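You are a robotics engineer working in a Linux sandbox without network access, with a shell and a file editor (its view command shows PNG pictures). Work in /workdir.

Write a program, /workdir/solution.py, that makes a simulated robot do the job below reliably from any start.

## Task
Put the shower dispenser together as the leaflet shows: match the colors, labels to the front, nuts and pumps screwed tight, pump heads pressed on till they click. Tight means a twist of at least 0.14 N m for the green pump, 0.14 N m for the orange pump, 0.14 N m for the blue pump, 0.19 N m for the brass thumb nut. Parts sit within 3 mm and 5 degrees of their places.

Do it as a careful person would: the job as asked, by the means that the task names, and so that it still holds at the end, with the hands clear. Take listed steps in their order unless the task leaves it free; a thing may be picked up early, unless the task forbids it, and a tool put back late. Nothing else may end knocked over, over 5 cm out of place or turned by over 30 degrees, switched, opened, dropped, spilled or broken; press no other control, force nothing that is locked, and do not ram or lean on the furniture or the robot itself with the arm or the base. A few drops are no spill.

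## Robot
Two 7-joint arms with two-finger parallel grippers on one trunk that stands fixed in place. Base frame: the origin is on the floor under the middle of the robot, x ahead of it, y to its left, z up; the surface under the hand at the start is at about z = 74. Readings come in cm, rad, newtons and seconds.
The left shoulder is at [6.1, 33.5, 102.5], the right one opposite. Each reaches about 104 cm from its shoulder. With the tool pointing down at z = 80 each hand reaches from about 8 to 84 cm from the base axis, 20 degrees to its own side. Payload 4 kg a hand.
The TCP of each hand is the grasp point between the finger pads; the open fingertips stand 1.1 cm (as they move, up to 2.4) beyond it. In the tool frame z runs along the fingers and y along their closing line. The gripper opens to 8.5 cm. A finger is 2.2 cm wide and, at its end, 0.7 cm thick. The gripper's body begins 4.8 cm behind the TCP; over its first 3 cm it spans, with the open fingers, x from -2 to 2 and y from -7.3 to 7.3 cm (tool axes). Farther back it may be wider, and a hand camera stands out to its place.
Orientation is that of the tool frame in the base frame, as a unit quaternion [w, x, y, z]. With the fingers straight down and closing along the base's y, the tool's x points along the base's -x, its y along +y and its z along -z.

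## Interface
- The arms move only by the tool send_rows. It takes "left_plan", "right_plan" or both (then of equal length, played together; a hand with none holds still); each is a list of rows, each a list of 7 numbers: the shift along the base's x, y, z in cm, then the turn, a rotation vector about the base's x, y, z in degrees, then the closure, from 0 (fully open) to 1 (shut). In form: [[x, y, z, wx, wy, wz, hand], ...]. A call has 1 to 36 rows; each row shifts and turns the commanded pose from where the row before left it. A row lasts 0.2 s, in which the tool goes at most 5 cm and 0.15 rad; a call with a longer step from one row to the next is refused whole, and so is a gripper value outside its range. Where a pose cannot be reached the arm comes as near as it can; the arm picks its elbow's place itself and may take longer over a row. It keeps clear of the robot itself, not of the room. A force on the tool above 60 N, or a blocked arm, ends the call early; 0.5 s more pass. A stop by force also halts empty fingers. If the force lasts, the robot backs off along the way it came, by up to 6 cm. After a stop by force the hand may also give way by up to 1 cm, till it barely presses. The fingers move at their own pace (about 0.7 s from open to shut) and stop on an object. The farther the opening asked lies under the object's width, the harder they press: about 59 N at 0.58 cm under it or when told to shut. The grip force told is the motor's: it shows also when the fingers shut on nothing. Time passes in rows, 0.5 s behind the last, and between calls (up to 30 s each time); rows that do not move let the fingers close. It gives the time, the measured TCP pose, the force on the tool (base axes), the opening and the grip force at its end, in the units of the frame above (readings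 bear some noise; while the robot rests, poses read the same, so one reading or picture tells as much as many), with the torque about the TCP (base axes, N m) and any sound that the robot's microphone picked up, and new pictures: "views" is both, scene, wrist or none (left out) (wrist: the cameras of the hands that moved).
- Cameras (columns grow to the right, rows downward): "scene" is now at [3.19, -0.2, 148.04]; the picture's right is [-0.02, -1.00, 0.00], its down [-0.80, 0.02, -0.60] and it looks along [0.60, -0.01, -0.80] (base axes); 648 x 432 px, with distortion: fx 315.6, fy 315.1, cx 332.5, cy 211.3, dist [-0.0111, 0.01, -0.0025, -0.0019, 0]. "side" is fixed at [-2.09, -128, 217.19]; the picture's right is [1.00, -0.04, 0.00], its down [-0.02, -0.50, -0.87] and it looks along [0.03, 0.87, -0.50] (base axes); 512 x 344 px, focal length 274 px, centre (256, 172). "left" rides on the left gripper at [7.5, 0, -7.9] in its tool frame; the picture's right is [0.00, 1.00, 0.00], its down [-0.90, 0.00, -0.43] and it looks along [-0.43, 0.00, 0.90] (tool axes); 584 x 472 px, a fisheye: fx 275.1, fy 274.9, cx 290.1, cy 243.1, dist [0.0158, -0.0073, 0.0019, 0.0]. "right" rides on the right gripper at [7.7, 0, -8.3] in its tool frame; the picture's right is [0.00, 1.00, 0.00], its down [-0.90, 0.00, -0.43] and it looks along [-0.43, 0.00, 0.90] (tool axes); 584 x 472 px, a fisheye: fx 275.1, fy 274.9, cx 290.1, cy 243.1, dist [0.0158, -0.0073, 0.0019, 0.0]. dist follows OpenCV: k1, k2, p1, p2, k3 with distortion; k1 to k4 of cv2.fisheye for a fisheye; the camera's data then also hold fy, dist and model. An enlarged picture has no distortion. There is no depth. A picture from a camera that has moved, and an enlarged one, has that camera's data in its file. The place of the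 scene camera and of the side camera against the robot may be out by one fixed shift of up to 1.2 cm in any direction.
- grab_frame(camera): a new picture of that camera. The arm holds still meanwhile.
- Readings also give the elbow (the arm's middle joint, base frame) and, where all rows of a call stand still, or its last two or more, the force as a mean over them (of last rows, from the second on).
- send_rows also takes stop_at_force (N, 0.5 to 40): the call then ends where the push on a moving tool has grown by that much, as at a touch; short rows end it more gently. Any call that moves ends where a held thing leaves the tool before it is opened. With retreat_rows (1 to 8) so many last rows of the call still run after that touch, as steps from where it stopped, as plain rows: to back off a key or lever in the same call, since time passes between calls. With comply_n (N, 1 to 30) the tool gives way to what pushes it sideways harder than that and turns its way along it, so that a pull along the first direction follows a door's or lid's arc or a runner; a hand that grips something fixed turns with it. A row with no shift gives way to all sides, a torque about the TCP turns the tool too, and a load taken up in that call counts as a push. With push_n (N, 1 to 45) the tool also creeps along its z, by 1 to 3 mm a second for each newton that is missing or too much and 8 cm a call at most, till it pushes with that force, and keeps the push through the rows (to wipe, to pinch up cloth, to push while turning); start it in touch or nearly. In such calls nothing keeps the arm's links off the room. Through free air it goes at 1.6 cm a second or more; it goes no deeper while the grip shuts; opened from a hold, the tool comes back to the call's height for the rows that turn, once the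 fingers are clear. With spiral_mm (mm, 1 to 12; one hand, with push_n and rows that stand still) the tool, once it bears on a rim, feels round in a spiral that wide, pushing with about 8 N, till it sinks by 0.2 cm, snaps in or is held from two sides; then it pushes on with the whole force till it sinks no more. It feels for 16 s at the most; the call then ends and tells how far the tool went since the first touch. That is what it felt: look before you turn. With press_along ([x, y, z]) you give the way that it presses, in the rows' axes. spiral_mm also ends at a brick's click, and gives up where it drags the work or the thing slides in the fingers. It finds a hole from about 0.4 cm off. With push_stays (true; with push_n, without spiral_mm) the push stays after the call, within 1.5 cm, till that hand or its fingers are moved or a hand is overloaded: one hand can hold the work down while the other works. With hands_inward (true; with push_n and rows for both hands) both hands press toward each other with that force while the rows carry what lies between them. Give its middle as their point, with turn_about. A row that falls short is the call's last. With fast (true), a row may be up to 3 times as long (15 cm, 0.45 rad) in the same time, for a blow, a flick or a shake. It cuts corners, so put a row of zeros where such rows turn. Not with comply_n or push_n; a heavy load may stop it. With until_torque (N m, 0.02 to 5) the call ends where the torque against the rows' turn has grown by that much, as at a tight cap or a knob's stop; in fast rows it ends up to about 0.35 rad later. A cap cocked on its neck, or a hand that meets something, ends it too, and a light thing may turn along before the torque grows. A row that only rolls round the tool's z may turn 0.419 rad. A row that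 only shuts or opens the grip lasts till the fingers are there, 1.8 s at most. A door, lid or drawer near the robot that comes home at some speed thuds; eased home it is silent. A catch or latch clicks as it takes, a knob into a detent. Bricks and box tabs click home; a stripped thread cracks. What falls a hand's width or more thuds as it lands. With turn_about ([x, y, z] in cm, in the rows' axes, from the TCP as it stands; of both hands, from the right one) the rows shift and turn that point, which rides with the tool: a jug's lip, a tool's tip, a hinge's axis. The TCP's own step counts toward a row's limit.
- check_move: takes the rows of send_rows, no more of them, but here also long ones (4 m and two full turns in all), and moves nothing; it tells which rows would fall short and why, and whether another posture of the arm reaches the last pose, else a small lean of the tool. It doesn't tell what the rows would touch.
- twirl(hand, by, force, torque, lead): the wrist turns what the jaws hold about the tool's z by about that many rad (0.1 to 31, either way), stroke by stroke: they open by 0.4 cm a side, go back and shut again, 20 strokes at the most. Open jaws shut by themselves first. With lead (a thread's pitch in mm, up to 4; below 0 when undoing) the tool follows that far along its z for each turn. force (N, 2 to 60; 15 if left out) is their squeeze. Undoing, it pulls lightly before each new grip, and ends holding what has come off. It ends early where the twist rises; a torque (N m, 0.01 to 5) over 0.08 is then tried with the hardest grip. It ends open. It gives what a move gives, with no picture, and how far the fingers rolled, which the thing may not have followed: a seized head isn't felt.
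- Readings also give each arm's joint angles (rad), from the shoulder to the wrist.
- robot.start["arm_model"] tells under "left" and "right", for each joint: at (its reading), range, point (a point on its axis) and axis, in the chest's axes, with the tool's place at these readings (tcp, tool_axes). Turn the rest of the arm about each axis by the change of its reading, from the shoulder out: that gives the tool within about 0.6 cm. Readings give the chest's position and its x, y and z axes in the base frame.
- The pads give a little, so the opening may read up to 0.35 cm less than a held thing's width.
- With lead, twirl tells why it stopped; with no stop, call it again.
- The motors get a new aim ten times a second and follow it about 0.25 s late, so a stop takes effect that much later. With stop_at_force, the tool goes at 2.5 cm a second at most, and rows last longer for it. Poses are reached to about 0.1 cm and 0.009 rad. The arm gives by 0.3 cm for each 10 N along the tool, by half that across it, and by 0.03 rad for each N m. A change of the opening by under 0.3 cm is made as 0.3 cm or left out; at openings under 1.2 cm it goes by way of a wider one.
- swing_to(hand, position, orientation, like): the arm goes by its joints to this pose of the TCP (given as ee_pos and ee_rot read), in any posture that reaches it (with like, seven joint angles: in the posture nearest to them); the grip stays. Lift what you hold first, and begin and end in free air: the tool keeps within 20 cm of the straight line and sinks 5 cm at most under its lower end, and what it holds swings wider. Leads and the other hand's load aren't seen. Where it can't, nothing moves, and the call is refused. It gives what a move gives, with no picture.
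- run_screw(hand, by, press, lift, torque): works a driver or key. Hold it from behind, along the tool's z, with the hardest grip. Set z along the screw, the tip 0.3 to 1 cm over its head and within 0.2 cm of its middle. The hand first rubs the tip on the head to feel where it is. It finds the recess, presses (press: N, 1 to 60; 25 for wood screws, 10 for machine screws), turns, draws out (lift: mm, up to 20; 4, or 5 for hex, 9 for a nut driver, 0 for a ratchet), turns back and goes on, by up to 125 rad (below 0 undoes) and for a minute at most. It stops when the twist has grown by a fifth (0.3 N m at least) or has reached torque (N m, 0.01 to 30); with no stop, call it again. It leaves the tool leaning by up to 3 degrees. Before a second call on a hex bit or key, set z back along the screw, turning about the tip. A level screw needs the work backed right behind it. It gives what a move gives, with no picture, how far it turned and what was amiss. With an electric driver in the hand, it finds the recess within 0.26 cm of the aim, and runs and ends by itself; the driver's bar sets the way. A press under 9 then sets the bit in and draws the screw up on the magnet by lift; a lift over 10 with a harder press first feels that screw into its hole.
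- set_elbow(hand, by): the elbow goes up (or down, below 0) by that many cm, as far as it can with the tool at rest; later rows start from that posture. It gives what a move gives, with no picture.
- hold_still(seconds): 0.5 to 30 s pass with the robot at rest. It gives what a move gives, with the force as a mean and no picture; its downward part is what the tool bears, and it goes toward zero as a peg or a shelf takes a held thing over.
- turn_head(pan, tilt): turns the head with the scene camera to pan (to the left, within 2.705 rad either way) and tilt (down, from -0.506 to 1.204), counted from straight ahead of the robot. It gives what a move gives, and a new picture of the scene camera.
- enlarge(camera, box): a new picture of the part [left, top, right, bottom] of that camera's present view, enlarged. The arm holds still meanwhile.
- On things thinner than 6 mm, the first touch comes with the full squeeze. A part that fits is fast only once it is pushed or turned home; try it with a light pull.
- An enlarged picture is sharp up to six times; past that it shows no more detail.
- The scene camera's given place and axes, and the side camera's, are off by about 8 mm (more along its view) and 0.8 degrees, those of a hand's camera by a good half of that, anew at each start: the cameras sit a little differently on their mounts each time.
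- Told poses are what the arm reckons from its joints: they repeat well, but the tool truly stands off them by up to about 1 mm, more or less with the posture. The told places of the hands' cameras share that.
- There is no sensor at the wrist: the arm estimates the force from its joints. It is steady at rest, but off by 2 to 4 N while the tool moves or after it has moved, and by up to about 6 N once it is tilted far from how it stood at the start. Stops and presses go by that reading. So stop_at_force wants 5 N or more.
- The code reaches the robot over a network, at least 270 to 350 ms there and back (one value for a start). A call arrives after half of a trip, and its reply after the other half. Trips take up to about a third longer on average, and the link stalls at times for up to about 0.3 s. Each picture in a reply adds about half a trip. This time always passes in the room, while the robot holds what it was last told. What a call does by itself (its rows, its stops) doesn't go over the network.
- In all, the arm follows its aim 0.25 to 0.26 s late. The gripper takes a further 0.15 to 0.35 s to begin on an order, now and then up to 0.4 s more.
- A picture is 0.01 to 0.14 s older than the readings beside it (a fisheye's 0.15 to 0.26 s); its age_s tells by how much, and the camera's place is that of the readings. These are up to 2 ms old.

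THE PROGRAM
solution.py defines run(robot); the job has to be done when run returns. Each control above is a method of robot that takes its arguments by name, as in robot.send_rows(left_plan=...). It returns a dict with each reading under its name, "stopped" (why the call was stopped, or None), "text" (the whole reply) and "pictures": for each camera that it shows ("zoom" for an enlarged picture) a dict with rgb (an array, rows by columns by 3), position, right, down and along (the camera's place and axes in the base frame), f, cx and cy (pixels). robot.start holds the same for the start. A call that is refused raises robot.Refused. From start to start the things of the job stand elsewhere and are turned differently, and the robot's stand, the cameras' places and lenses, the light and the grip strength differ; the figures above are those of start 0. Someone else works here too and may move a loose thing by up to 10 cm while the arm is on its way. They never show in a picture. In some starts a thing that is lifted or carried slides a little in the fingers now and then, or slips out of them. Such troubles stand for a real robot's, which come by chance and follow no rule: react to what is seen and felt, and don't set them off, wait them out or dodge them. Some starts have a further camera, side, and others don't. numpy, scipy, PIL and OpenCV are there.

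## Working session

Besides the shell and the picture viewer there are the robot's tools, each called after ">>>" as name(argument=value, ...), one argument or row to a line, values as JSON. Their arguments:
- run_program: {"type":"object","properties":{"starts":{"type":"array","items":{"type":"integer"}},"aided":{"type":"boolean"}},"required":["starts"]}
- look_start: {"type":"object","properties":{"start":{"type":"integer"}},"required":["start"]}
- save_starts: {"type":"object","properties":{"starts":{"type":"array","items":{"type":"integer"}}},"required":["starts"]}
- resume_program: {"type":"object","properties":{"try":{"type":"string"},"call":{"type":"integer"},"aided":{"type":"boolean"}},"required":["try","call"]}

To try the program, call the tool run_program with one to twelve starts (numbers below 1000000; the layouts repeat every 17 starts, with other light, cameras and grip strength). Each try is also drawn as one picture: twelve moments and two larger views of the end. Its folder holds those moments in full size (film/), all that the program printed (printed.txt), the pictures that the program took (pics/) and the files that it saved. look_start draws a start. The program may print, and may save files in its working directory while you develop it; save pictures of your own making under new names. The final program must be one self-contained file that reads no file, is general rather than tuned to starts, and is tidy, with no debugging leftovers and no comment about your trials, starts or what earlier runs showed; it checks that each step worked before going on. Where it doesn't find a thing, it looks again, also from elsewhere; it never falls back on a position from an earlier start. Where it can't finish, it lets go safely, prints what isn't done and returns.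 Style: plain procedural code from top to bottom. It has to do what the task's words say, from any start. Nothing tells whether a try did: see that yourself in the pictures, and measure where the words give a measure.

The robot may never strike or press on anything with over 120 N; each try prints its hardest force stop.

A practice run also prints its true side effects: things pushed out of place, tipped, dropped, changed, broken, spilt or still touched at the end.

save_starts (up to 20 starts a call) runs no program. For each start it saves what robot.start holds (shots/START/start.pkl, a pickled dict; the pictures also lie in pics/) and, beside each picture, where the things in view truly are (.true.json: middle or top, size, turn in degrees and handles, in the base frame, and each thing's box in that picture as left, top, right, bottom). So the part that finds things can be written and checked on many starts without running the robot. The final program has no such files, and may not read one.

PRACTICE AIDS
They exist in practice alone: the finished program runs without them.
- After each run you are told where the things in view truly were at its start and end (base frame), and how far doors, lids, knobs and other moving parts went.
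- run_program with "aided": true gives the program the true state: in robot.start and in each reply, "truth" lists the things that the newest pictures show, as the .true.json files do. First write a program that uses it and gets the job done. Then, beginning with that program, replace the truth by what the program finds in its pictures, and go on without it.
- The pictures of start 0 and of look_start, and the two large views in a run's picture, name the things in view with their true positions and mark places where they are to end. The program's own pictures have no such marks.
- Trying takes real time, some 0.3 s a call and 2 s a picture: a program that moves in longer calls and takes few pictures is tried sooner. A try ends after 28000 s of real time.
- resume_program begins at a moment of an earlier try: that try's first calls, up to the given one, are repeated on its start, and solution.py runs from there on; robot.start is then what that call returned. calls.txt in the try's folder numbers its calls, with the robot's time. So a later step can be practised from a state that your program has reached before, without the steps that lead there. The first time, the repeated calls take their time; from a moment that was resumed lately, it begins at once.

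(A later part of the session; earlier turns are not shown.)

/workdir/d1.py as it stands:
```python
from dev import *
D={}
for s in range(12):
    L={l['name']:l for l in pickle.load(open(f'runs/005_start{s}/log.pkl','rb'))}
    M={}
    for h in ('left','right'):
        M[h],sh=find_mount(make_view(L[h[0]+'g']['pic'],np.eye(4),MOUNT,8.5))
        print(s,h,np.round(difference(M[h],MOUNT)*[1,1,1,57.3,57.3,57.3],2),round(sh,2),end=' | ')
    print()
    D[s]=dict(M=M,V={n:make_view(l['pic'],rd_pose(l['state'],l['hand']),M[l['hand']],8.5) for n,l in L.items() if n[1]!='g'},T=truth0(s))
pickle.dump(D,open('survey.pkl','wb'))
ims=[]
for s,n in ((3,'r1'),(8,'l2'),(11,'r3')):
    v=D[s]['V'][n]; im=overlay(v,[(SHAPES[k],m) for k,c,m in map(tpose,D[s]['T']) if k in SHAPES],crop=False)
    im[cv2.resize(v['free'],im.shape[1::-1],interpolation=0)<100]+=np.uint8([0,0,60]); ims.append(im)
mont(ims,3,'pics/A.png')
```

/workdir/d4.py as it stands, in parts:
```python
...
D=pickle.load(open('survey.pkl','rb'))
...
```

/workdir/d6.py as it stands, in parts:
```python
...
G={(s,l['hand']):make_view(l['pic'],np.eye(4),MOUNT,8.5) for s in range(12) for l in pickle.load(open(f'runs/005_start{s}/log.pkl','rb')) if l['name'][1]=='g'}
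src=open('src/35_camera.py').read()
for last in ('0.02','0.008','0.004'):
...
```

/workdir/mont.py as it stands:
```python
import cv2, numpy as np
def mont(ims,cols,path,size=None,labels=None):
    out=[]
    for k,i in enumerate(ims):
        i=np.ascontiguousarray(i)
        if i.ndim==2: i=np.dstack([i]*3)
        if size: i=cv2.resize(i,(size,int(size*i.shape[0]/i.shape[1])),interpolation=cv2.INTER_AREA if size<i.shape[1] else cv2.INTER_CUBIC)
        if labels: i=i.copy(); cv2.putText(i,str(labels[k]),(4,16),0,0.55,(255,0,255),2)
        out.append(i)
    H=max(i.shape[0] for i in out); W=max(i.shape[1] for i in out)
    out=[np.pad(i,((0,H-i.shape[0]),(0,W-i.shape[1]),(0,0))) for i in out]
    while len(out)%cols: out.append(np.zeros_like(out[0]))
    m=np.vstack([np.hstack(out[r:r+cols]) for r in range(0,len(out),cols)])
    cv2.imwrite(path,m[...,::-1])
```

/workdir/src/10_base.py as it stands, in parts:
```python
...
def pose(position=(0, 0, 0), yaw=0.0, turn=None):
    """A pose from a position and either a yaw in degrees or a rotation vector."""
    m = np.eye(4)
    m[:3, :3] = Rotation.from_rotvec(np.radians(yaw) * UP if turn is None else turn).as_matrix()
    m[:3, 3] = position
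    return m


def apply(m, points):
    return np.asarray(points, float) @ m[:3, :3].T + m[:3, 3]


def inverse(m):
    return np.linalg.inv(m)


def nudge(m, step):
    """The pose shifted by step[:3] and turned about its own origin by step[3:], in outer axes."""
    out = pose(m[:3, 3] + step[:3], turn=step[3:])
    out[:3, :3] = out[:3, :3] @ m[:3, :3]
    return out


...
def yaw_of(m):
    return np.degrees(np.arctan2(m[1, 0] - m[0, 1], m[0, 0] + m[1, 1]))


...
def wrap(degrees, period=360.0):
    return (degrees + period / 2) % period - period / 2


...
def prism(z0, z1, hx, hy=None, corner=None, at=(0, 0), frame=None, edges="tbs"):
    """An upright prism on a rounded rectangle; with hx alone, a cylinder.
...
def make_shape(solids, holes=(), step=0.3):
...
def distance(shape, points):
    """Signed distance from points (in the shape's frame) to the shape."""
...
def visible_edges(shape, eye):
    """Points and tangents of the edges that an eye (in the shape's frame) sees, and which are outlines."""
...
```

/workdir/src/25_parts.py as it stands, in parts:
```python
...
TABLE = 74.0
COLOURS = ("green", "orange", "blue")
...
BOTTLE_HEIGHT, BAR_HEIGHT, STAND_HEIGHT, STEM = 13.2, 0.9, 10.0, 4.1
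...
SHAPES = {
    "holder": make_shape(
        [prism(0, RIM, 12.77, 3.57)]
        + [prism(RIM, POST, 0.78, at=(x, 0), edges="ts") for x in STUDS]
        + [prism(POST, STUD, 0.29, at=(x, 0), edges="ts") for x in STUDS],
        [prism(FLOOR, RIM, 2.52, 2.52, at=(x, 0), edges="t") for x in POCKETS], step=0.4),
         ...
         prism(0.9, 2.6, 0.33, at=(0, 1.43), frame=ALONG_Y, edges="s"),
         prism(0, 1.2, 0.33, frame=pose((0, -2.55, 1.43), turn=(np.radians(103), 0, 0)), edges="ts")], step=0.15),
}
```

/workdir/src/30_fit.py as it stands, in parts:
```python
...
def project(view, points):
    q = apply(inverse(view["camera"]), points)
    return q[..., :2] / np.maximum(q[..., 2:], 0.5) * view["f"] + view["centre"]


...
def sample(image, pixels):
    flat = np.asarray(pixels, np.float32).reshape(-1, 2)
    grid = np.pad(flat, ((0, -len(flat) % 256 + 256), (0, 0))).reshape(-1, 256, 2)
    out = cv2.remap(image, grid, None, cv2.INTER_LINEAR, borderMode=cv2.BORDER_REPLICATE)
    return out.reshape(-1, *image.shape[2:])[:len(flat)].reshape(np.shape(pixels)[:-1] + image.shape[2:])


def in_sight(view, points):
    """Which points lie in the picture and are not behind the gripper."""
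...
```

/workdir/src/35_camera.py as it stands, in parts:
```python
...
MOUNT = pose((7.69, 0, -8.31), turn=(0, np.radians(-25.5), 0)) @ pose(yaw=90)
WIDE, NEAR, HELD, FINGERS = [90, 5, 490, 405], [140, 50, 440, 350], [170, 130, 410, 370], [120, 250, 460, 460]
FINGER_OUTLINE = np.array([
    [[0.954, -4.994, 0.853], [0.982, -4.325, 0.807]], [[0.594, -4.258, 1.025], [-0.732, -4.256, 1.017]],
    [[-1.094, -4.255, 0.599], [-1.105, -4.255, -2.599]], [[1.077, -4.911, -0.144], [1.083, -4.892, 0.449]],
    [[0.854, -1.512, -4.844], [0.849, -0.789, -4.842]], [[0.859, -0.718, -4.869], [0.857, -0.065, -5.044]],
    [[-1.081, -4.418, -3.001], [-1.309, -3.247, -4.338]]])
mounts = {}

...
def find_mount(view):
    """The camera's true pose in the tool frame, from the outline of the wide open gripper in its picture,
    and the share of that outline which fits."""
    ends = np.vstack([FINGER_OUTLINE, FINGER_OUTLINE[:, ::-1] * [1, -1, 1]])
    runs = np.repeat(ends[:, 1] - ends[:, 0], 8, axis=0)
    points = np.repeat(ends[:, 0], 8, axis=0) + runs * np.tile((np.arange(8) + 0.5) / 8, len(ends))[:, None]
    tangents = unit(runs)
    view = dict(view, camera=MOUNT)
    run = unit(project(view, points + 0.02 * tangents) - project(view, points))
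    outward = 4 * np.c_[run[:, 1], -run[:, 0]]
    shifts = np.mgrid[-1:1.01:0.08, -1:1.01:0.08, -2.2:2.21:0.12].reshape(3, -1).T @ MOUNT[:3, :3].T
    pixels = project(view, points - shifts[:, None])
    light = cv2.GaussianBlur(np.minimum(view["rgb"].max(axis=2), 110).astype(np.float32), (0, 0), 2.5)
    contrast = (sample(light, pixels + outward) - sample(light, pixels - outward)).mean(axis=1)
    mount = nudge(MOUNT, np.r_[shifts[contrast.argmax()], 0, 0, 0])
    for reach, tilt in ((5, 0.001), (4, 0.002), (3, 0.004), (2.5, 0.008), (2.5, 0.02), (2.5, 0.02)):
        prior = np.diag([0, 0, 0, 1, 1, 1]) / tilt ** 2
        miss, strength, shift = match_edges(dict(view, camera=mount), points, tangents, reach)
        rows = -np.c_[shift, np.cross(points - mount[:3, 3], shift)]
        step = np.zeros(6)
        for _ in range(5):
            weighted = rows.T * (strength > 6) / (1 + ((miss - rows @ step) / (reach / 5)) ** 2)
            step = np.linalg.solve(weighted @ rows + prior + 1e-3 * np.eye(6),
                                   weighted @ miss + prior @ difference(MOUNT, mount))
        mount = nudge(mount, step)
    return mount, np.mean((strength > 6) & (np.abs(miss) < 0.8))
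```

```bash
cd /workdir && python3 - <<'EOF'
exec(open('dev.py').read())
segs=apply(nudge(MOUNT,np.r_[0.063,0,0.02,0,np.radians(-0.08),0])@inverse(MOUNT),FINGER_OUTLINE)
s=open('src/35_camera.py').read()
a=s.index('FINGER_OUTLINE = '); b=s.index('mounts = {}')
f=lambda g:'[%s]'%', '.join('[%.3f, %.3f, %.3f]'%tuple(p) for p in g)
s=s[:a]+'FINGER_OUTLINE = np.array([\n'+',\n'.join('    '+', '.join(f(g) for g in segs[i:i+2]) for i in range(0,len(segs),2))+'])\n'+s[b:]
s=s.replace('''(2.5, 0.008), (2.5, 0.02), (2.5, 0.02)):
        prior = np.diag([0, 0, 0, 1, 1, 1]) / tilt ** 2''','''(2.5, 0.008), (2.5, 0.012), (2.5, 0.012)):
        prior = np.diag([0, 0, 0, 1, 9, 1]) / tilt ** 2''')
open('src/35_camera.py','w').write(s)
EOF
python3 d1.py >/dev/null; python3 d4.py; cat > d7.py <<'EOF'
from dev import *
sets=pickle.load(open('sets.pkl','rb')); D=pickle.load(open('survey.pkl','rb'))
S={}
inner={'bottle':[[x,y,z] for x in(-1,1) for y in (-1,1) for z in (3,6,9)],'pump':[[1.1*np.cos(a),1.1*np.sin(a),1.5] for a in range(6)],'nut':[[.7*np.cos(a),.7*np.sin(a),1.5] for a in range(6)],
 'head':[[.4*np.cos(a),.4*np.sin(a),1.5] for a in range(6)],'bar':[[x,y,.9] for x in(-9,-3.1,3.1,9) for y in(-1.2,1.2)],'holder':[[x,y,2.8] for x in(-9,-3.1,3.1,9) for y in(-3,0,3)],
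 'stand':[[x,0,10] for x in(-7.7,-2.6,2.6,7.7)]+[[x,y,.5] for x in(-5,0,5) for y in(-3,3)],'leaflet':[[x,-9,1] for x in range(-18,19,6)]}
for s in D:
    if s in(1,9): continue
    for n,v in D[s]['V'].items():
        g=np.dstack([*np.mgrid[36:70:1.,-42:42:1.],np.full((34,84),74.)]); ok=in_sight(v,g); bg=np.median(sample(v['smooth'],project(v,g))[ok],0)
        S.setdefault('table',[]).append((sample(v['smooth'],project(v,g))[ok][::40],bg))
        for k,c,m in map(tpose,D[s]['T']):
            P=apply(m,inner[k]); ok=in_sight(v,P)
            if ok.any(): S.setdefault(k+(c or ''),[]).append((sample(v['smooth'],project(v,P))[ok],bg))
print('bg',np.percentile([b for _,b in S['table']],[0,50,100],axis=0).round().tolist())
for k,L in sorted(S.items()):
    rgb=np.vstack([a for a,b in L]); rel=np.vstack([np.log((a+8)/(b+8)) for a,b in L])
    hsv=cv2.cvtColor(rgb[None]/255,cv2.COLOR_RGB2HSV)[0]; q=lambda x:np.percentile(x,[5,25,50,75,95]).round(2).tolist()
    print(f'{k:13s}','H',np.round(q(hsv[:,0])).astype(int).tolist(),'S',q(hsv[:,1]),'l',q(rel.mean(1)),'g',q(rel[:,1]-rel[:,[0,2]].mean(1)),'rb',q(rel[:,0]-rel[:,2]))
EOF
python3 d7.py
```

```text
survey_left 20 [-0.049  0.    -0.083  0.006 -0.03  -0.018] 0.085
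survey_right 30 [ 0.052 -0.02  -0.003 -0.061 -0.069 -0.015] 0.077
close_left 13 [ 0.02   0.022  0.058  0.015 -0.257  0.025] 0.044
close_right 40 [ 0.025 -0.023  0.035 -0.053 -0.126 -0.057] 0.042
bg [[139.0, 144.0, 132.0], [167.0, 171.0, 150.0], [225.0, 238.0, 219.0]]
bar           H [7, 22, 220, 250, 347] S [0.03, 0.06, 0.1, 0.16, 0.25] l [-0.98, -0.71, -0.57, -0.45, -0.26] g [-0.12, -0.1, -0.1, -0.09, -0.08] rb [-0.22, -0.14, -0.06, 0.05, 0.09]
bottleblue    H [204, 209, 210, 213, 223] S [0.19, 0.65, 0.77, 0.85, 0.9] l [-1.07, -0.85, -0.72, -0.47, 0.04] g [-0.12, -0.0, 0.13, 0.22, 0.32] rb [-1.9, -1.67, -1.44, -1.05, -0.25]
bottlegreen   H [85, 115, 123, 130, 138] S [0.29, 0.44, 0.53, 0.59, 0.69] l [-1.12, -0.87, -0.7, -0.43, -0.12] g [0.14, 0.43, 0.56, 0.65, 0.78] rb [-0.41, -0.24, -0.14, -0.04, 0.07]
bottleorange  H [20, 25, 28, 30, 33] S [0.38, 0.66, 0.85, 0.91, 0.94] l [-0.87, -0.7, -0.53, -0.15, 0.02] g [-0.13, -0.04, 0.2, 0.39, 0.49] rb [0.35, 0.92, 1.66, 1.97, 2.21]
head          H [8, 22, 217, 245, 346] S [0.03, 0.06, 0.11, 0.15, 0.24] l [-1.18, -0.92, -0.8, -0.68, -0.54] g [-0.12, -0.1, -0.09, -0.09, -0.08] rb [-0.21, -0.14, -0.05, 0.05, 0.12]
holder        H [16, 27, 32, 192, 273] S [0.0, 0.03, 0.08, 0.13, 0.21] l [0.11, 0.21, 0.28, 0.35, 0.41] g [-0.08, -0.08, -0.07, -0.07, -0.06] rb [-0.17, -0.09, -0.02, 0.04, 0.11]
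leaflet       H [17, 25, 29, 36, 219] S [0.01, 0.05, 0.09, 0.14, 0.23] l [-0.04, 0.15, 0.24, 0.28, 0.31] g [-0.08, -0.08, -0.07, -0.07, -0.06] rb [-0.09, -0.01, 0.02, 0.04, 0.08]
nut           H [27, 39, 42, 43, 47] S [0.18, 0.29, 0.56, 0.8, 0.89] l [-0.69, -0.46, 0.04, 0.25, 0.33] g [-0.08, -0.0, 0.13, 0.41, 0.58] rb [0.1, 0.25, 0.71, 1.4, 1.83]
pumpblue      H [29, 210, 211, 213, 226] S [0.07, 0.5, 0.68, 0.74, 0.8] l [-1.41, -0.68, -0.56, -0.44, -0.08] g [-0.11, -0.06, 0.03, 0.09, 0.15] rb [-1.45, -1.28, -1.15, -0.71, -0.01]
pumpgreen     H [36, 117, 123, 130, 150] S [0.07, 0.42, 0.47, 0.5, 0.56] l [-1.62, -0.65, -0.54, -0.47, -0.1] g [-0.07, 0.32, 0.49, 0.52, 0.58] rb [-0.26, -0.19, -0.12, -0.07, 0.07]
pumporange    H [16, 22, 25, 27, 32] S [0.08, 0.57, 0.72, 0.79, 0.87] l [-1.38, -0.45, -0.27, -0.17, 0.01] g [-0.16, -0.08, -0.01, 0.08, 0.2] rb [0.03, 0.66, 1.11, 1.35, 1.72]
stand         H [26, 29, 31, 33, 186] S [0.33, 0.41, 0.48, 0.57, 0.73] l [-0.75, -0.46, -0.13, 0.07, 0.15] g [-0.09, -0.04, -0.02, 0.03, 0.13] rb [0.01, 0.42, 0.53, 0.68, 1.12]
table         H [26, 62, 84, 113, 183] S [0.05, 0.09, 0.11, 0.14, 0.55] l [-0.7, -0.15, 0.0, 0.07, 0.22] g [-0.08, -0.01, 0.0, 0.01, 0.08] rb [-0.13, -0.04, -0.02, 0.02, 0.55]
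```

```bash
cd /workdir && python3 - <<'EOF'
s=open('src/25_parts.py').read()
s=s.replace('''edges="ts")], step=0.15),
}''','''edges="ts")], step=0.15),
    "stand": make_shape(
        [prism(0, 0.9, 8.5, 3.5), prism(9.2, STAND_HEIGHT, 8.5, 2.0)]
        + [prism(0.9, 9.2, 0.45, 2.0, at=(x, 0), edges="s") for x in (-8.05, 8.05)], step=0.5),
    "leaflet": make_shape(
        [prism(0, 29.7, 21, 0.2, frame=pose((0, -9.4, 0), turn=(np.radians(-27), 0, 0))),
         prism(0, 27, 21, 0.2, frame=pose((0, 9.4, 0), turn=(np.radians(11), 0, 0)), edges="")], step=1.0),
}''')
open('src/25_parts.py','w').write(s)
EOF
cat > src/40_find.py <<'EOF'


# ---------------------------------------------------------------- finding things

CELL = 0.3
TABLE_TOP = np.array([[30.0, -56.0], [92.0, 56.0]])
HUES = {"green": (125, 35), "orange": (25, 12), "blue": (212, 25), "brass": (43, 11), "wood": (31, 9)}
TINTS = {"holder": "white", "leaflet": "white", "stand": "wood", "bar": "dark", "head": "dark", "nut": "brass"}
SYMMETRY = {"holder": 180, "leaflet": 360, "stand": 180, "bar": 180, "head": 360, "nut": 0, "bottle": 90, "pump": 0}


def ramp(x, low, high):
    return np.clip((x - low) / (high - low), 0, 1)


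def likeness(view, tint):
    """For each pixel, how much its colour is like the tint, from 0 to 1."""
    if tint in view:
        return view[tint]
    soft = cv2.GaussianBlur(view["smooth"], (0, 0), 1.0)
    hue, saturation, value = cv2.split(cv2.cvtColor(soft, cv2.COLOR_RGB2HSV))
    table = np.dstack([*np.mgrid[36:70, -42:42], np.full((34, 84), TABLE)])
    shown = sample(soft, project(view, table))[in_sight(view, table)]
    ratio = np.log((soft + 8) / (np.median(shown if len(shown) > 20 else soft.reshape(-1, 3), axis=0) + 8))
    light = ratio.mean(axis=2)
    grey = np.maximum(ramp(np.abs(1.5 * (ratio[..., 1] - light)), 0.03, 0.06), ramp(-light, 1.0, 1.4))
    grey *= 1 - ramp(saturation, 0.28, 0.45) * ramp(value, 30, 60)
    if tint == "dark":
        like = grey * ramp(-light, 0.05, 0.3)
    elif tint == "white":
        like = grey * ramp(light, -0.3, 0.0)
    else:
        middle, width = HUES[tint]
        like = ramp(np.abs(hue - middle), 1.3 * width, 0.7 * width) * ramp(saturation, 0.22, 0.4) * ramp(value, 12, 30)
        if tint == "brass":
            like = np.maximum(like, 0.7 * grey * ramp(light, 0.05, 0.2))
    view[tint] = like.astype(np.float32)
    return view[tint]


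def level_maps(views, tint, grid, height):
    """The views laid onto a level plane and averaged: edge directions (as doubled angles) and likeness."""
    points = np.dstack([grid, np.full(grid.shape[:2], height)])
    total, count = np.zeros((3, *grid.shape[:2]), np.float32), np.full(grid.shape[:2], 0.3, np.float32)
    for view in views:
        pixels = project(view, points)
        shown = cv2.erode(in_sight(view, points).astype(np.uint8), np.ones((3, 3)))
        flat = cv2.GaussianBlur(sample(view["smooth"], pixels), (0, 0), 0.6)
        gx, gy = (cv2.Sobel(flat, cv2.CV_32F, *order, scale=1 / 8) for order in ((0, 1), (1, 0)))
        power = np.sum(gx ** 2 + gy ** 2, axis=2) + 40
        total += shown * np.stack([np.sum(gx ** 2 - gy ** 2, axis=2) / power, np.sum(2 * gx * gy, axis=2) / power,
                                   sample(likeness(view, tint), pixels)])
        count += shown
    return total / count


def pattern(shape, rest):
    """What a shape resting in this pose shows to the level maps: points, and their weights on edge
    directions (a complex number) and on likeness."""
    rng = np.random.default_rng(0)
    points, tangents, _ = visible_edges(shape, apply(inverse(rest), (0, 0, 500)))
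    points, tangents = apply(rest, points), tangents @ rest[:3, :3].T
    level = rng.permutation(np.flatnonzero(np.abs(tangents[:, 2]) < 0.3))[:70]
    low, high = apply(rest, shape["points"]).min(axis=0), apply(rest, shape["points"]).max(axis=0)
    cloud = rng.uniform(low - [2, 2, 0], high + [2, 2, 0], (6000, 3))
    cloud[:, 2] = rng.choice(np.linspace(low[2], high[2], 7)[1::2], len(cloud))
    depth = distance(shape, apply(inverse(rest), cloud))
    within = cloud[depth < -0.1][:40]
    around = cloud[(depth > 0.9) & (depth < 1.8) & np.isin(cloud[:, 2], within[:, 2])][:40]
    edge = -(tangents[level, 0] + 1j * tangents[level, 1]) ** 2 / len(level)
    return (np.vstack([points[level], within, around]), np.r_[edge, np.zeros(len(within) + len(around))],
            np.r_[np.zeros(len(level)), np.full(len(within), 1 / len(within)), np.full(len(around), -0.7 / len(around))])


def search(shape, rest, symmetry, tint, views, region, count):
    """The most likely poses, with their scores, of a shape resting somewhere in a region of the table."""
    points, edge, like = pattern(shape, rest)
    radius = np.linalg.norm(points[edge != 0, :2], axis=1).max()
    pad = int(np.linalg.norm(points[:, :2], axis=1).max() / CELL) + 2
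    nx, ny = np.ceil((region[1] - region[0]) / CELL).astype(int)
    grid = region[0] + CELL * np.dstack(np.mgrid[-pad:nx + pad, -pad:ny + pad])
    heights = np.round(points[:, 2] * 2.5) / 2.5
    maps = {z: level_maps(views, tint, grid, z) for z in set(heights)}
    best, best_yaw = np.full((nx, ny), -9.0, np.float32), np.zeros((nx, ny))
    for yaw in np.arange(0, max(symmetry, 1), np.clip(np.degrees(1.4 * CELL / radius), 2, 10)):
        cells = np.round(apply(pose(yaw=yaw), points)[:, :2] / CELL).astype(int) + pad
        turned = edge * np.exp(2j * np.radians(yaw))
        score = np.zeros((nx, ny), np.float32)
        for (i, j), z, weights in zip(cells, heights, np.c_[turned.real, turned.imag, like].astype(np.float32)):
            for channel in np.flatnonzero(weights):
                score += weights[channel] * maps[z][channel, i:i + nx, j:j + ny]
        best_yaw[score > best] = yaw
        best = np.maximum(best, score)
    peaks = np.argwhere(best == cv2.dilate(best, np.ones((15, 15))))
    peaks = peaks[np.argsort(-best[tuple(peaks.T)])[:count]]
    return [(best[i, j], pose((*(region[0] + CELL * np.array([i, j])), 0), best_yaw[i, j]) @ rest) for i, j in peaks]
EOF
cat > d8.py <<'EOF'
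from dev import *
import sys
D=pickle.load(open('survey.pkl','rb'))
kinds=sys.argv[1].split(',')
for s in D:
    if s in(1,9): continue
    V=list(D[s]['V'].values()); T=list(map(tpose,D[s]['T']))
    for k in kinds:
        for c in (COLOURS if k in('bottle','pump') else [None]):
            t=time.time(); tr=[m for kk,cc,m in T if kk==k and cc==c]
            R=search(SHAPES[k],pose((0,0,TABLE+10*(k=='pump'))),SYMMETRY[k],c or TINTS[k],V,TABLE_TOP,max(len(tr),1)+2); t=time.time()-t
            o=[]
            for sc,m in R:
                m2,sh=fit(SHAPES[k],m,V,(.5,.5,.02,.05,.05,5 if SYMMETRY[k] else .01),.5)
                e=[(np.linalg.norm(m2[:2,3]-q[:2,3]),wrap(yaw_of(m2)-yaw_of(q),SYMMETRY[k] or .1)) for q in tr] or [(99,0)]
                e=min(e); o.append(f'{sc:.2f}/{sh:.2f} '+(f'[{e[0]:.2f} {e[1]:.1f}]' if e[0]<3 else f'x({m2[0,3]:.0f},{m2[1,3]:.0f})'))
            print(s,k,c or '',f'{t:.1f}s',' '.join(o),flush=True)
EOF
(python3 d8.py holder,bar,stand,leaflet > o1.txt &  python3 d8.py nut,head,bottle,pump > o2.txt; wait); sort -k2,3 -s o1.txt o2.txt
```

```text
0 bar  0.9s 1.63/0.77 [0.12 0.5] 1.11/0.53 x(47,22) 0.96/0.51 x(42,33)
4 bar  0.9s 1.57/0.62 [0.15 0.0] 1.07/0.45 x(48,21) 0.96/0.49 x(46,33)
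2 bar  1.0s 1.62/0.93 [0.08 -0.3] 1.10/0.71 x(45,30) 1.03/0.67 x(42,18)
3 bar  1.0s 1.56/0.96 [0.06 -0.3] 1.09/0.70 x(45,3) 1.04/0.71 x(44,-9)
5 bar  1.0s 1.60/0.97 [0.04 -0.2] 1.08/0.77 x(41,30) 1.08/0.71 x(44,18)
6 bar  1.0s 1.53/0.77 [0.16 0.3] 1.03/0.56 x(45,35) 1.01/0.60 x(41,24)
7 bar  1.0s 1.54/0.90 [0.11 0.1] 1.10/0.62 x(47,25) 0.95/0.67 x(55,35)
8 bar  1.0s 1.58/0.98 [0.06 0.1] 1.14/0.67 x(49,18) 1.06/0.65 x(49,30)
11 bar  1.0s 1.58/0.93 [0.12 0.1] 1.08/0.66 x(44,35) 1.06/0.69 x(41,24)
10 bar  1.1s 1.53/0.85 [0.14 0.4] 1.03/0.72 x(47,35) 1.02/0.66 x(47,23)
0 bottle blue 0.4s 1.27/0.76 [0.08 0.4] 0.65/0.76 x(58,28) 0.64/0.71 x(48,-1)
2 bottle blue 0.5s 1.27/0.73 [0.14 3.3] 0.68/0.76 x(62,12) 0.62/0.78 x(55,16)
3 bottle blue 0.5s 1.15/0.79 [0.10 -1.4] 0.65/0.80 x(65,-1) 0.57/0.74 x(64,15)
4 bottle blue 0.4s 1.27/0.57 [0.07 7.2] 0.65/0.68 x(56,20) 0.49/0.62 x(58,28)
5 bottle blue 0.5s 1.26/0.87 [0.02 1.6] 0.61/0.82 x(57,15) 0.61/0.70 x(63,28)
6 bottle blue 0.5s 1.17/0.73 [0.05 1.8] 0.64/0.73 x(57,18) 0.51/0.75 x(60,32)
7 bottle blue 0.5s 1.28/0.76 [0.06 1.9] 0.62/0.82 x(42,2) 0.57/0.57 x(74,33)
8 bottle blue 0.5s 1.18/0.82 [0.18 -0.9] 0.67/0.78 x(46,-5) 0.54/0.66 x(63,29)
10 bottle blue 0.5s 1.00/0.69 [0.10 -3.0] 0.66/0.65 x(39,27) 0.65/0.79 x(42,4)
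11 bottle blue 0.5s 1.10/0.71 [0.07 -2.3] 0.64/0.83 x(68,39) 0.57/0.64 x(55,22)
0 bottle green 0.5s 1.33/0.72 [0.01 1.5] 0.65/0.76 x(58,28) 0.59/0.76 x(68,30)
2 bottle green 0.5s 1.30/0.78 [0.09 -0.5] 0.68/0.76 x(62,12) 0.62/0.73 x(67,30)
3 bottle green 0.5s 1.25/0.74 [0.10 0.7] 0.65/0.80 x(65,-1) 0.55/0.79 x(75,30)
4 bottle green 0.4s 1.08/0.62 [0.16 -3.1] 0.63/0.68 x(56,20) 0.55/0.69 x(69,32)
5 bottle green 0.5s 1.25/0.70 [0.07 -1.7] 0.63/0.87 x(55,37) 0.61/0.82 x(57,15)
6 bottle green 0.5s 1.14/0.74 [0.09 -0.3] 0.64/0.73 x(57,18) 0.61/0.73 x(70,36)
7 bottle green 0.5s 1.10/0.57 [0.08 3.0] 0.62/0.82 x(42,2) 0.60/0.78 x(66,33)
8 bottle green 0.5s 1.20/0.66 [0.13 3.1] 0.67/0.78 x(46,-5) 0.52/0.82 x(80,33)
10 bottle green 0.5s 1.11/0.64 [0.09 -0.7] 0.65/0.79 x(42,4) 0.59/0.70 x(70,29)
11 bottle green 0.4s 1.28/0.64 [0.13 0.7] 0.64/0.83 x(68,39) 0.60/0.72 x(56,35)
0 bottle orange 0.4s 1.30/0.76 [0.03 2.3] 0.86/0.56 x(68,-27) 0.74/0.62 x(68,-39)
2 bottle orange 0.5s 1.39/0.76 [0.07 1.1] 0.82/0.62 x(67,-27) 0.76/0.50 x(69,-37)
3 bottle orange 0.5s 1.29/0.80 [0.10 1.1] 0.84/0.64 x(65,-28) 0.78/0.41 x(66,-40)
4 bottle orange 0.5s 1.32/0.67 [0.10 -2.5] 0.80/0.54 x(64,-26) 0.73/0.47 x(70,-37)
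5 bottle orange 0.5s 1.29/0.82 [0.07 -2.6] 0.76/0.49 x(73,-26) 0.73/0.40 x(34,12)
6 bottle orange 0.5s 1.28/0.73 [0.11 -3.2] 0.76/0.54 x(65,-26) 0.75/0.35 x(68,-31)
7 bottle orange 0.5s 1.30/0.82 [0.12 1.1] 0.81/0.60 x(64,-22) 0.72/0.28 x(34,11)
8 bottle orange 0.5s 1.41/0.78 [0.05 -1.4] 0.82/0.61 x(64,-26) 0.67/0.31 x(34,11)
10 bottle orange 0.5s 1.38/0.79 [0.11 -0.2] 0.69/0.59 x(64,-16) 0.69/0.32 x(35,11)
11 bottle orange 0.5s 1.33/0.84 [0.09 -1.8] 0.87/0.63 x(63,-19) 0.64/0.57 x(63,-32)
11 head  0.8s 1.45/0.97 [0.12 -0.4] 1.41/0.98 [0.04 -1.0] 1.41/0.98 [0.11 -1.2] 0.93/0.42 x(45,41) 0.92/0.37 x(45,33)
2 head  0.9s 1.41/1.00 [0.04 -1.4] 1.40/0.97 [0.06 -1.5] 1.36/0.98 [0.06 -0.1] 0.94/0.49 x(48,35) 0.90/0.41 x(45,32)
4 head  0.9s 1.36/0.90 [0.02 -1.1] 1.36/0.86 [0.07 -0.5] 1.32/0.80 [0.11 -1.2] 0.96/0.60 x(89,-5) 0.88/0.22 x(45,30)
5 head  0.9s 1.38/0.96 [0.07 -0.6] 1.37/0.94 [0.12 0.2] 1.29/0.82 [0.08 -5.4] 0.92/0.39 x(43,27) 0.90/0.43 x(41,36)
10 head  0.9s 1.35/0.92 [0.06 0.6] 1.34/0.89 [0.07 -0.1] 1.26/0.86 [0.06 0.6] 0.86/0.26 x(46,32) 0.86/0.39 x(46,41)
0 head  1.0s 1.39/0.98 [0.13 -1.1] 1.35/0.98 [0.07 -0.9] 1.31/0.92 [0.11 0.7] 0.90/0.35 x(41,39) 0.89/0.32 x(48,24)
3 head  1.0s 1.40/0.85 [0.05 -1.0] 1.29/0.83 [0.05 1.2] 1.16/0.80 [0.09 -1.0] 0.92/0.40 x(47,9) 0.90/0.35 x(46,-1)
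6 head  1.0s 1.38/0.96 [0.07 -0.8] 1.35/0.91 [0.09 -0.6] 1.28/0.93 [0.05 -1.3] 0.94/0.49 x(87,-3) 0.89/0.36 x(45,38)
7 head  1.0s 1.37/0.97 [0.05 -1.5] 1.36/0.97 [0.06 -0.5] 1.17/0.88 [0.10 1.7] 0.94/0.25 x(49,28) 0.92/0.43 x(45,19)
8 head  1.0s 1.41/0.98 [0.06 -1.0] 1.36/0.97 [0.04 0.5] 1.34/0.98 [0.05 -1.1] 0.91/0.28 x(48,27) 0.91/0.41 x(50,12)
2 holder  1.3s 1.23/0.89 [0.01 -0.2] 0.74/0.65 x(60,-7) 0.65/0.45 x(82,21)
4 holder  1.3s 1.25/0.68 [0.06 -0.4] 0.73/0.36 x(84,-14) 0.69/0.42 x(74,9)
5 holder  1.3s 1.27/0.89 [0.07 0.3] 0.68/0.45 x(81,20) 0.67/0.40 x(82,-14)
0 holder  1.4s 1.26/0.82 [0.05 0.1] 0.87/0.54 x(58,-2) 0.79/0.55 x(58,9)
3 holder  1.4s 1.22/0.88 [0.03 -0.0] 0.76/0.59 x(56,-1) 0.72/0.47 x(56,-15)
7 holder  1.4s 1.23/0.77 [0.16 0.4] 0.77/0.50 x(56,6) 0.73/0.40 x(59,-9)
8 holder  1.4s 1.15/0.88 [0.03 0.6] 0.77/0.62 x(62,-8) 0.71/0.56 x(62,-12)
10 holder  1.4s 1.10/0.88 [0.04 0.1] 0.76/0.64 x(59,10) 0.67/0.40 x(84,-22)
11 holder  1.5s 1.25/0.91 [0.16 0.4] 0.70/0.59 x(58,-1) 0.66/0.39 x(90,7)
6 holder  1.6s 1.24/0.83 [0.09 0.6] 0.69/0.34 x(83,-12) 0.68/0.42 x(72,12)
3 leaflet  1.7s 0.73/0.25 x(61,-9) 0.69/0.39 x(60,-15) 0.69/0.31 x(51,6)
11 leaflet  1.7s 0.68/0.40 x(59,14) 0.67/0.44 x(59,18) 0.65/0.38 x(62,-4)
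0 leaflet  1.8s 0.70/0.33 x(52,13) 0.67/0.32 x(65,-6) 0.66/0.32 x(53,16)
8 leaflet  1.8s 0.77/0.45 x(68,-10) 0.75/0.46 x(68,-12) 0.73/0.35 x(68,-7)
4 leaflet  1.9s 0.64/0.46 x(49,-16) 0.63/0.47 x(52,6) 0.63/0.28 x(50,3)
6 leaflet  1.9s 0.62/0.54 x(60,3) 0.62/0.48 x(60,6) 0.62/0.54 x(60,10)
5 leaflet  2.0s 0.71/0.43 x(53,-13) 0.69/0.39 x(56,-10) 0.68/0.31 x(55,5)
7 leaflet  2.0s 0.72/0.56 x(58,6) 0.68/0.33 x(63,-12) 0.68/0.31 x(51,4)
2 leaflet  2.1s 0.60/0.53 x(61,13) 0.60/0.57 x(61,8) 0.57/0.63 x(61,4)
10 leaflet  2.2s 0.76/0.35 x(69,-11) 0.75/0.34 x(69,-14) 0.72/0.36 x(68,-7)
0 nut  0.3s 1.50/0.76 [0.06 0.0] 1.37/0.90 [0.10 -0.0] 0.78/0.68 x(68,-24) 0.65/0.38 x(73,21)
2 nut  0.3s 1.47/0.83 [0.03 0.0] 1.43/0.90 [0.05 0.0] 0.75/0.71 x(66,-26) 0.72/0.69 x(55,-17)
4 nut  0.3s 1.50/0.78 [0.07 -0.0] 1.31/0.87 [0.07 0.0] 0.69/0.60 x(63,-25) 0.67/0.39 x(43,-12)
5 nut  0.3s 1.33/0.96 [0.04 0.0] 1.27/0.87 [0.11 0.0] 0.73/0.68 x(73,-24) 0.69/0.42 x(44,-11)
6 nut  0.3s 1.48/0.86 [0.07 -0.0] 1.30/0.90 [0.04 0.0] 0.78/0.56 x(63,-25) 0.64/0.42 x(70,21)
8 nut  0.3s 1.42/0.86 [0.09 0.0] 1.30/0.96 [0.06 0.0] 0.75/0.71 x(63,-25) 0.74/0.40 x(70,24)
10 nut  0.3s 1.52/0.79 [0.21 -0.0] 1.45/0.80 [0.03 0.0] 0.76/0.52 x(63,-15) 0.64/0.57 x(47,29)
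11 nut  0.3s 1.42/0.84 [0.11 0.0] 1.33/0.92 [0.04 -0.0] 0.67/0.54 x(62,-17) 0.62/0.35 x(57,-2)
3 nut  0.4s 1.53/0.83 [0.08 -0.0] 1.37/0.78 [0.03 -0.0] 0.68/0.55 x(67,-14) 0.63/0.62 x(48,-22)
7 nut  0.4s 1.54/0.84 [0.13 -0.0] 1.35/0.92 [0.08 -0.0] 0.73/0.57 x(62,-21) 0.58/0.74 x(50,-26)
0 pump blue 0.5s 0.75/0.38 x(73,-6) 0.63/0.37 x(68,30) 0.51/0.24 x(71,28)
2 pump blue 0.5s 0.75/0.50 x(68,31) 0.47/0.48 x(55,16) 0.45/0.47 x(63,12)
3 pump blue 0.5s 0.62/0.52 x(75,30) 0.59/0.30 x(72,32) 0.54/0.38 x(75,27)
4 pump blue 0.4s 0.66/0.31 x(68,35) 0.62/0.52 x(69,32) 0.59/0.47 x(73,-6)
5 pump blue 0.5s 0.88/0.46 x(55,37) 0.64/0.47 x(58,36) 0.62/0.49 x(56,40)
6 pump blue 0.5s 0.69/0.48 x(68,37) 0.68/0.37 x(73,-5) 0.58/0.25 x(73,34)
7 pump blue 0.5s 0.73/0.41 x(66,33) 0.61/0.43 x(68,31) 0.55/0.37 x(70,-3)
8 pump blue 0.5s 0.67/0.26 x(80,33) 0.58/0.40 x(73,-1) 0.57/0.21 x(77,35)
10 pump blue 0.5s 0.71/0.50 x(70,30) 0.63/0.47 x(74,-11) 0.57/0.34 x(74,29)
11 pump blue 0.5s 0.90/0.58 x(56,35) 0.64/0.46 x(51,34) 0.63/0.42 x(56,38)
0 pump green 0.4s 0.85/0.45 x(48,-1) 0.72/0.36 x(48,2) 0.51/0.62 [0.70 0.0]
2 pump green 0.5s 0.83/0.48 x(55,16) 0.48/0.62 [0.19 0.0] 0.47/0.42 x(74,2)
3 pump green 0.5s 0.77/0.40 x(64,15) 0.57/0.37 x(64,18) 0.56/0.75 [0.14 0.0]
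4 pump green 0.4s 0.69/0.41 x(59,31) 0.56/0.51 [0.94 0.0] 0.54/0.33 x(54,28)
5 pump green 0.5s 0.69/0.56 x(63,28) 0.61/0.44 x(66,27) 0.52/0.46 x(55,37)
6 pump green 0.5s 0.73/0.52 x(61,35) 0.73/0.54 x(60,32) 0.57/0.45 [0.82 0.0]
7 pump green 0.5s 0.64/0.49 x(74,33) 0.53/0.42 x(74,30) 0.53/0.30 x(75,35)
8 pump green 0.5s 0.65/0.44 x(64,31) 0.63/0.40 x(64,29) 0.61/0.63 [0.62 0.0]
10 pump green 0.5s 0.77/0.43 x(38,26) 0.69/0.59 x(40,29) 0.59/0.47 x(75,-7)
11 pump green 0.5s 0.82/0.39 x(55,22) 0.57/0.52 x(55,25) 0.46/0.50 x(68,39)
0 pump orange 0.4s 0.82/0.43 x(74,-4) 0.76/0.74 x(68,-32) 0.72/0.32 x(35,14)
2 pump orange 0.5s 0.80/0.47 x(73,9) 0.74/0.41 x(36,14) 0.73/0.47 x(63,12)
3 pump orange 0.5s 0.75/0.37 x(75,-11) 0.72/0.39 x(35,14) 0.68/0.77 x(65,-34)
4 pump orange 0.4s 0.82/0.71 x(69,-36) 0.77/0.42 x(56,20) 0.66/0.56 x(68,-40)
5 pump orange 0.5s 0.79/0.38 x(35,15) 0.74/0.89 x(74,-37) 0.74/0.85 x(74,-31)
6 pump orange 0.5s 0.79/0.65 x(70,-36) 0.79/0.36 x(57,18) 0.75/0.48 x(74,-2)
7 pump orange 0.5s 0.70/0.33 x(35,14) 0.65/0.35 x(43,2) 0.64/0.35 x(35,8)
8 pump orange 0.5s 0.77/0.48 x(46,-5) 0.74/0.42 x(68,-36) 0.69/0.37 x(46,-3)
10 pump orange 0.5s 0.79/0.40 x(75,-9) 0.67/0.35 x(44,3) 0.66/0.37 x(75,11)
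11 pump orange 0.5s 0.74/0.41 x(73,27) 0.73/0.50 x(68,39) 0.71/0.35 x(36,8)
0 stand  1.1s 0.99/0.58 [0.22 1.9] 0.73/0.20 x(34,3) 0.72/0.23 x(33,20)
8 stand  1.1s 0.95/0.67 [0.10 -0.9] 0.71/0.24 x(35,3) 0.68/0.22 x(34,19)
2 stand  1.2s 0.89/0.74 [0.18 -0.1] 0.73/0.32 x(35,3) 0.73/0.33 x(34,20)
3 stand  1.2s 1.00/0.67 [0.16 0.1] 0.74/0.22 x(34,19) 0.71/0.21 x(34,4)
4 stand  1.2s 0.96/0.63 [0.17 0.6] 0.68/0.20 x(34,20) 0.68/0.25 x(33,3)
6 stand  1.2s 0.98/0.59 [0.08 0.2] 0.76/0.23 x(34,19) 0.69/0.27 x(33,3)
11 stand  1.2s 0.97/0.63 [0.16 -0.3] 0.70/0.31 x(34,19) 0.69/0.22 x(34,4)
5 stand  1.3s 0.90/0.64 [0.36 2.4] 0.74/0.37 x(32,3) 0.72/0.30 x(34,21)
7 stand  1.3s 0.93/0.58 [0.16 0.0] 0.72/0.23 x(34,3) 0.69/0.20 x(34,19)
10 stand  1.4s 1.04/0.68 [0.18 0.2] 0.71/0.25 x(35,3) 0.69/0.27 x(39,-2)
```

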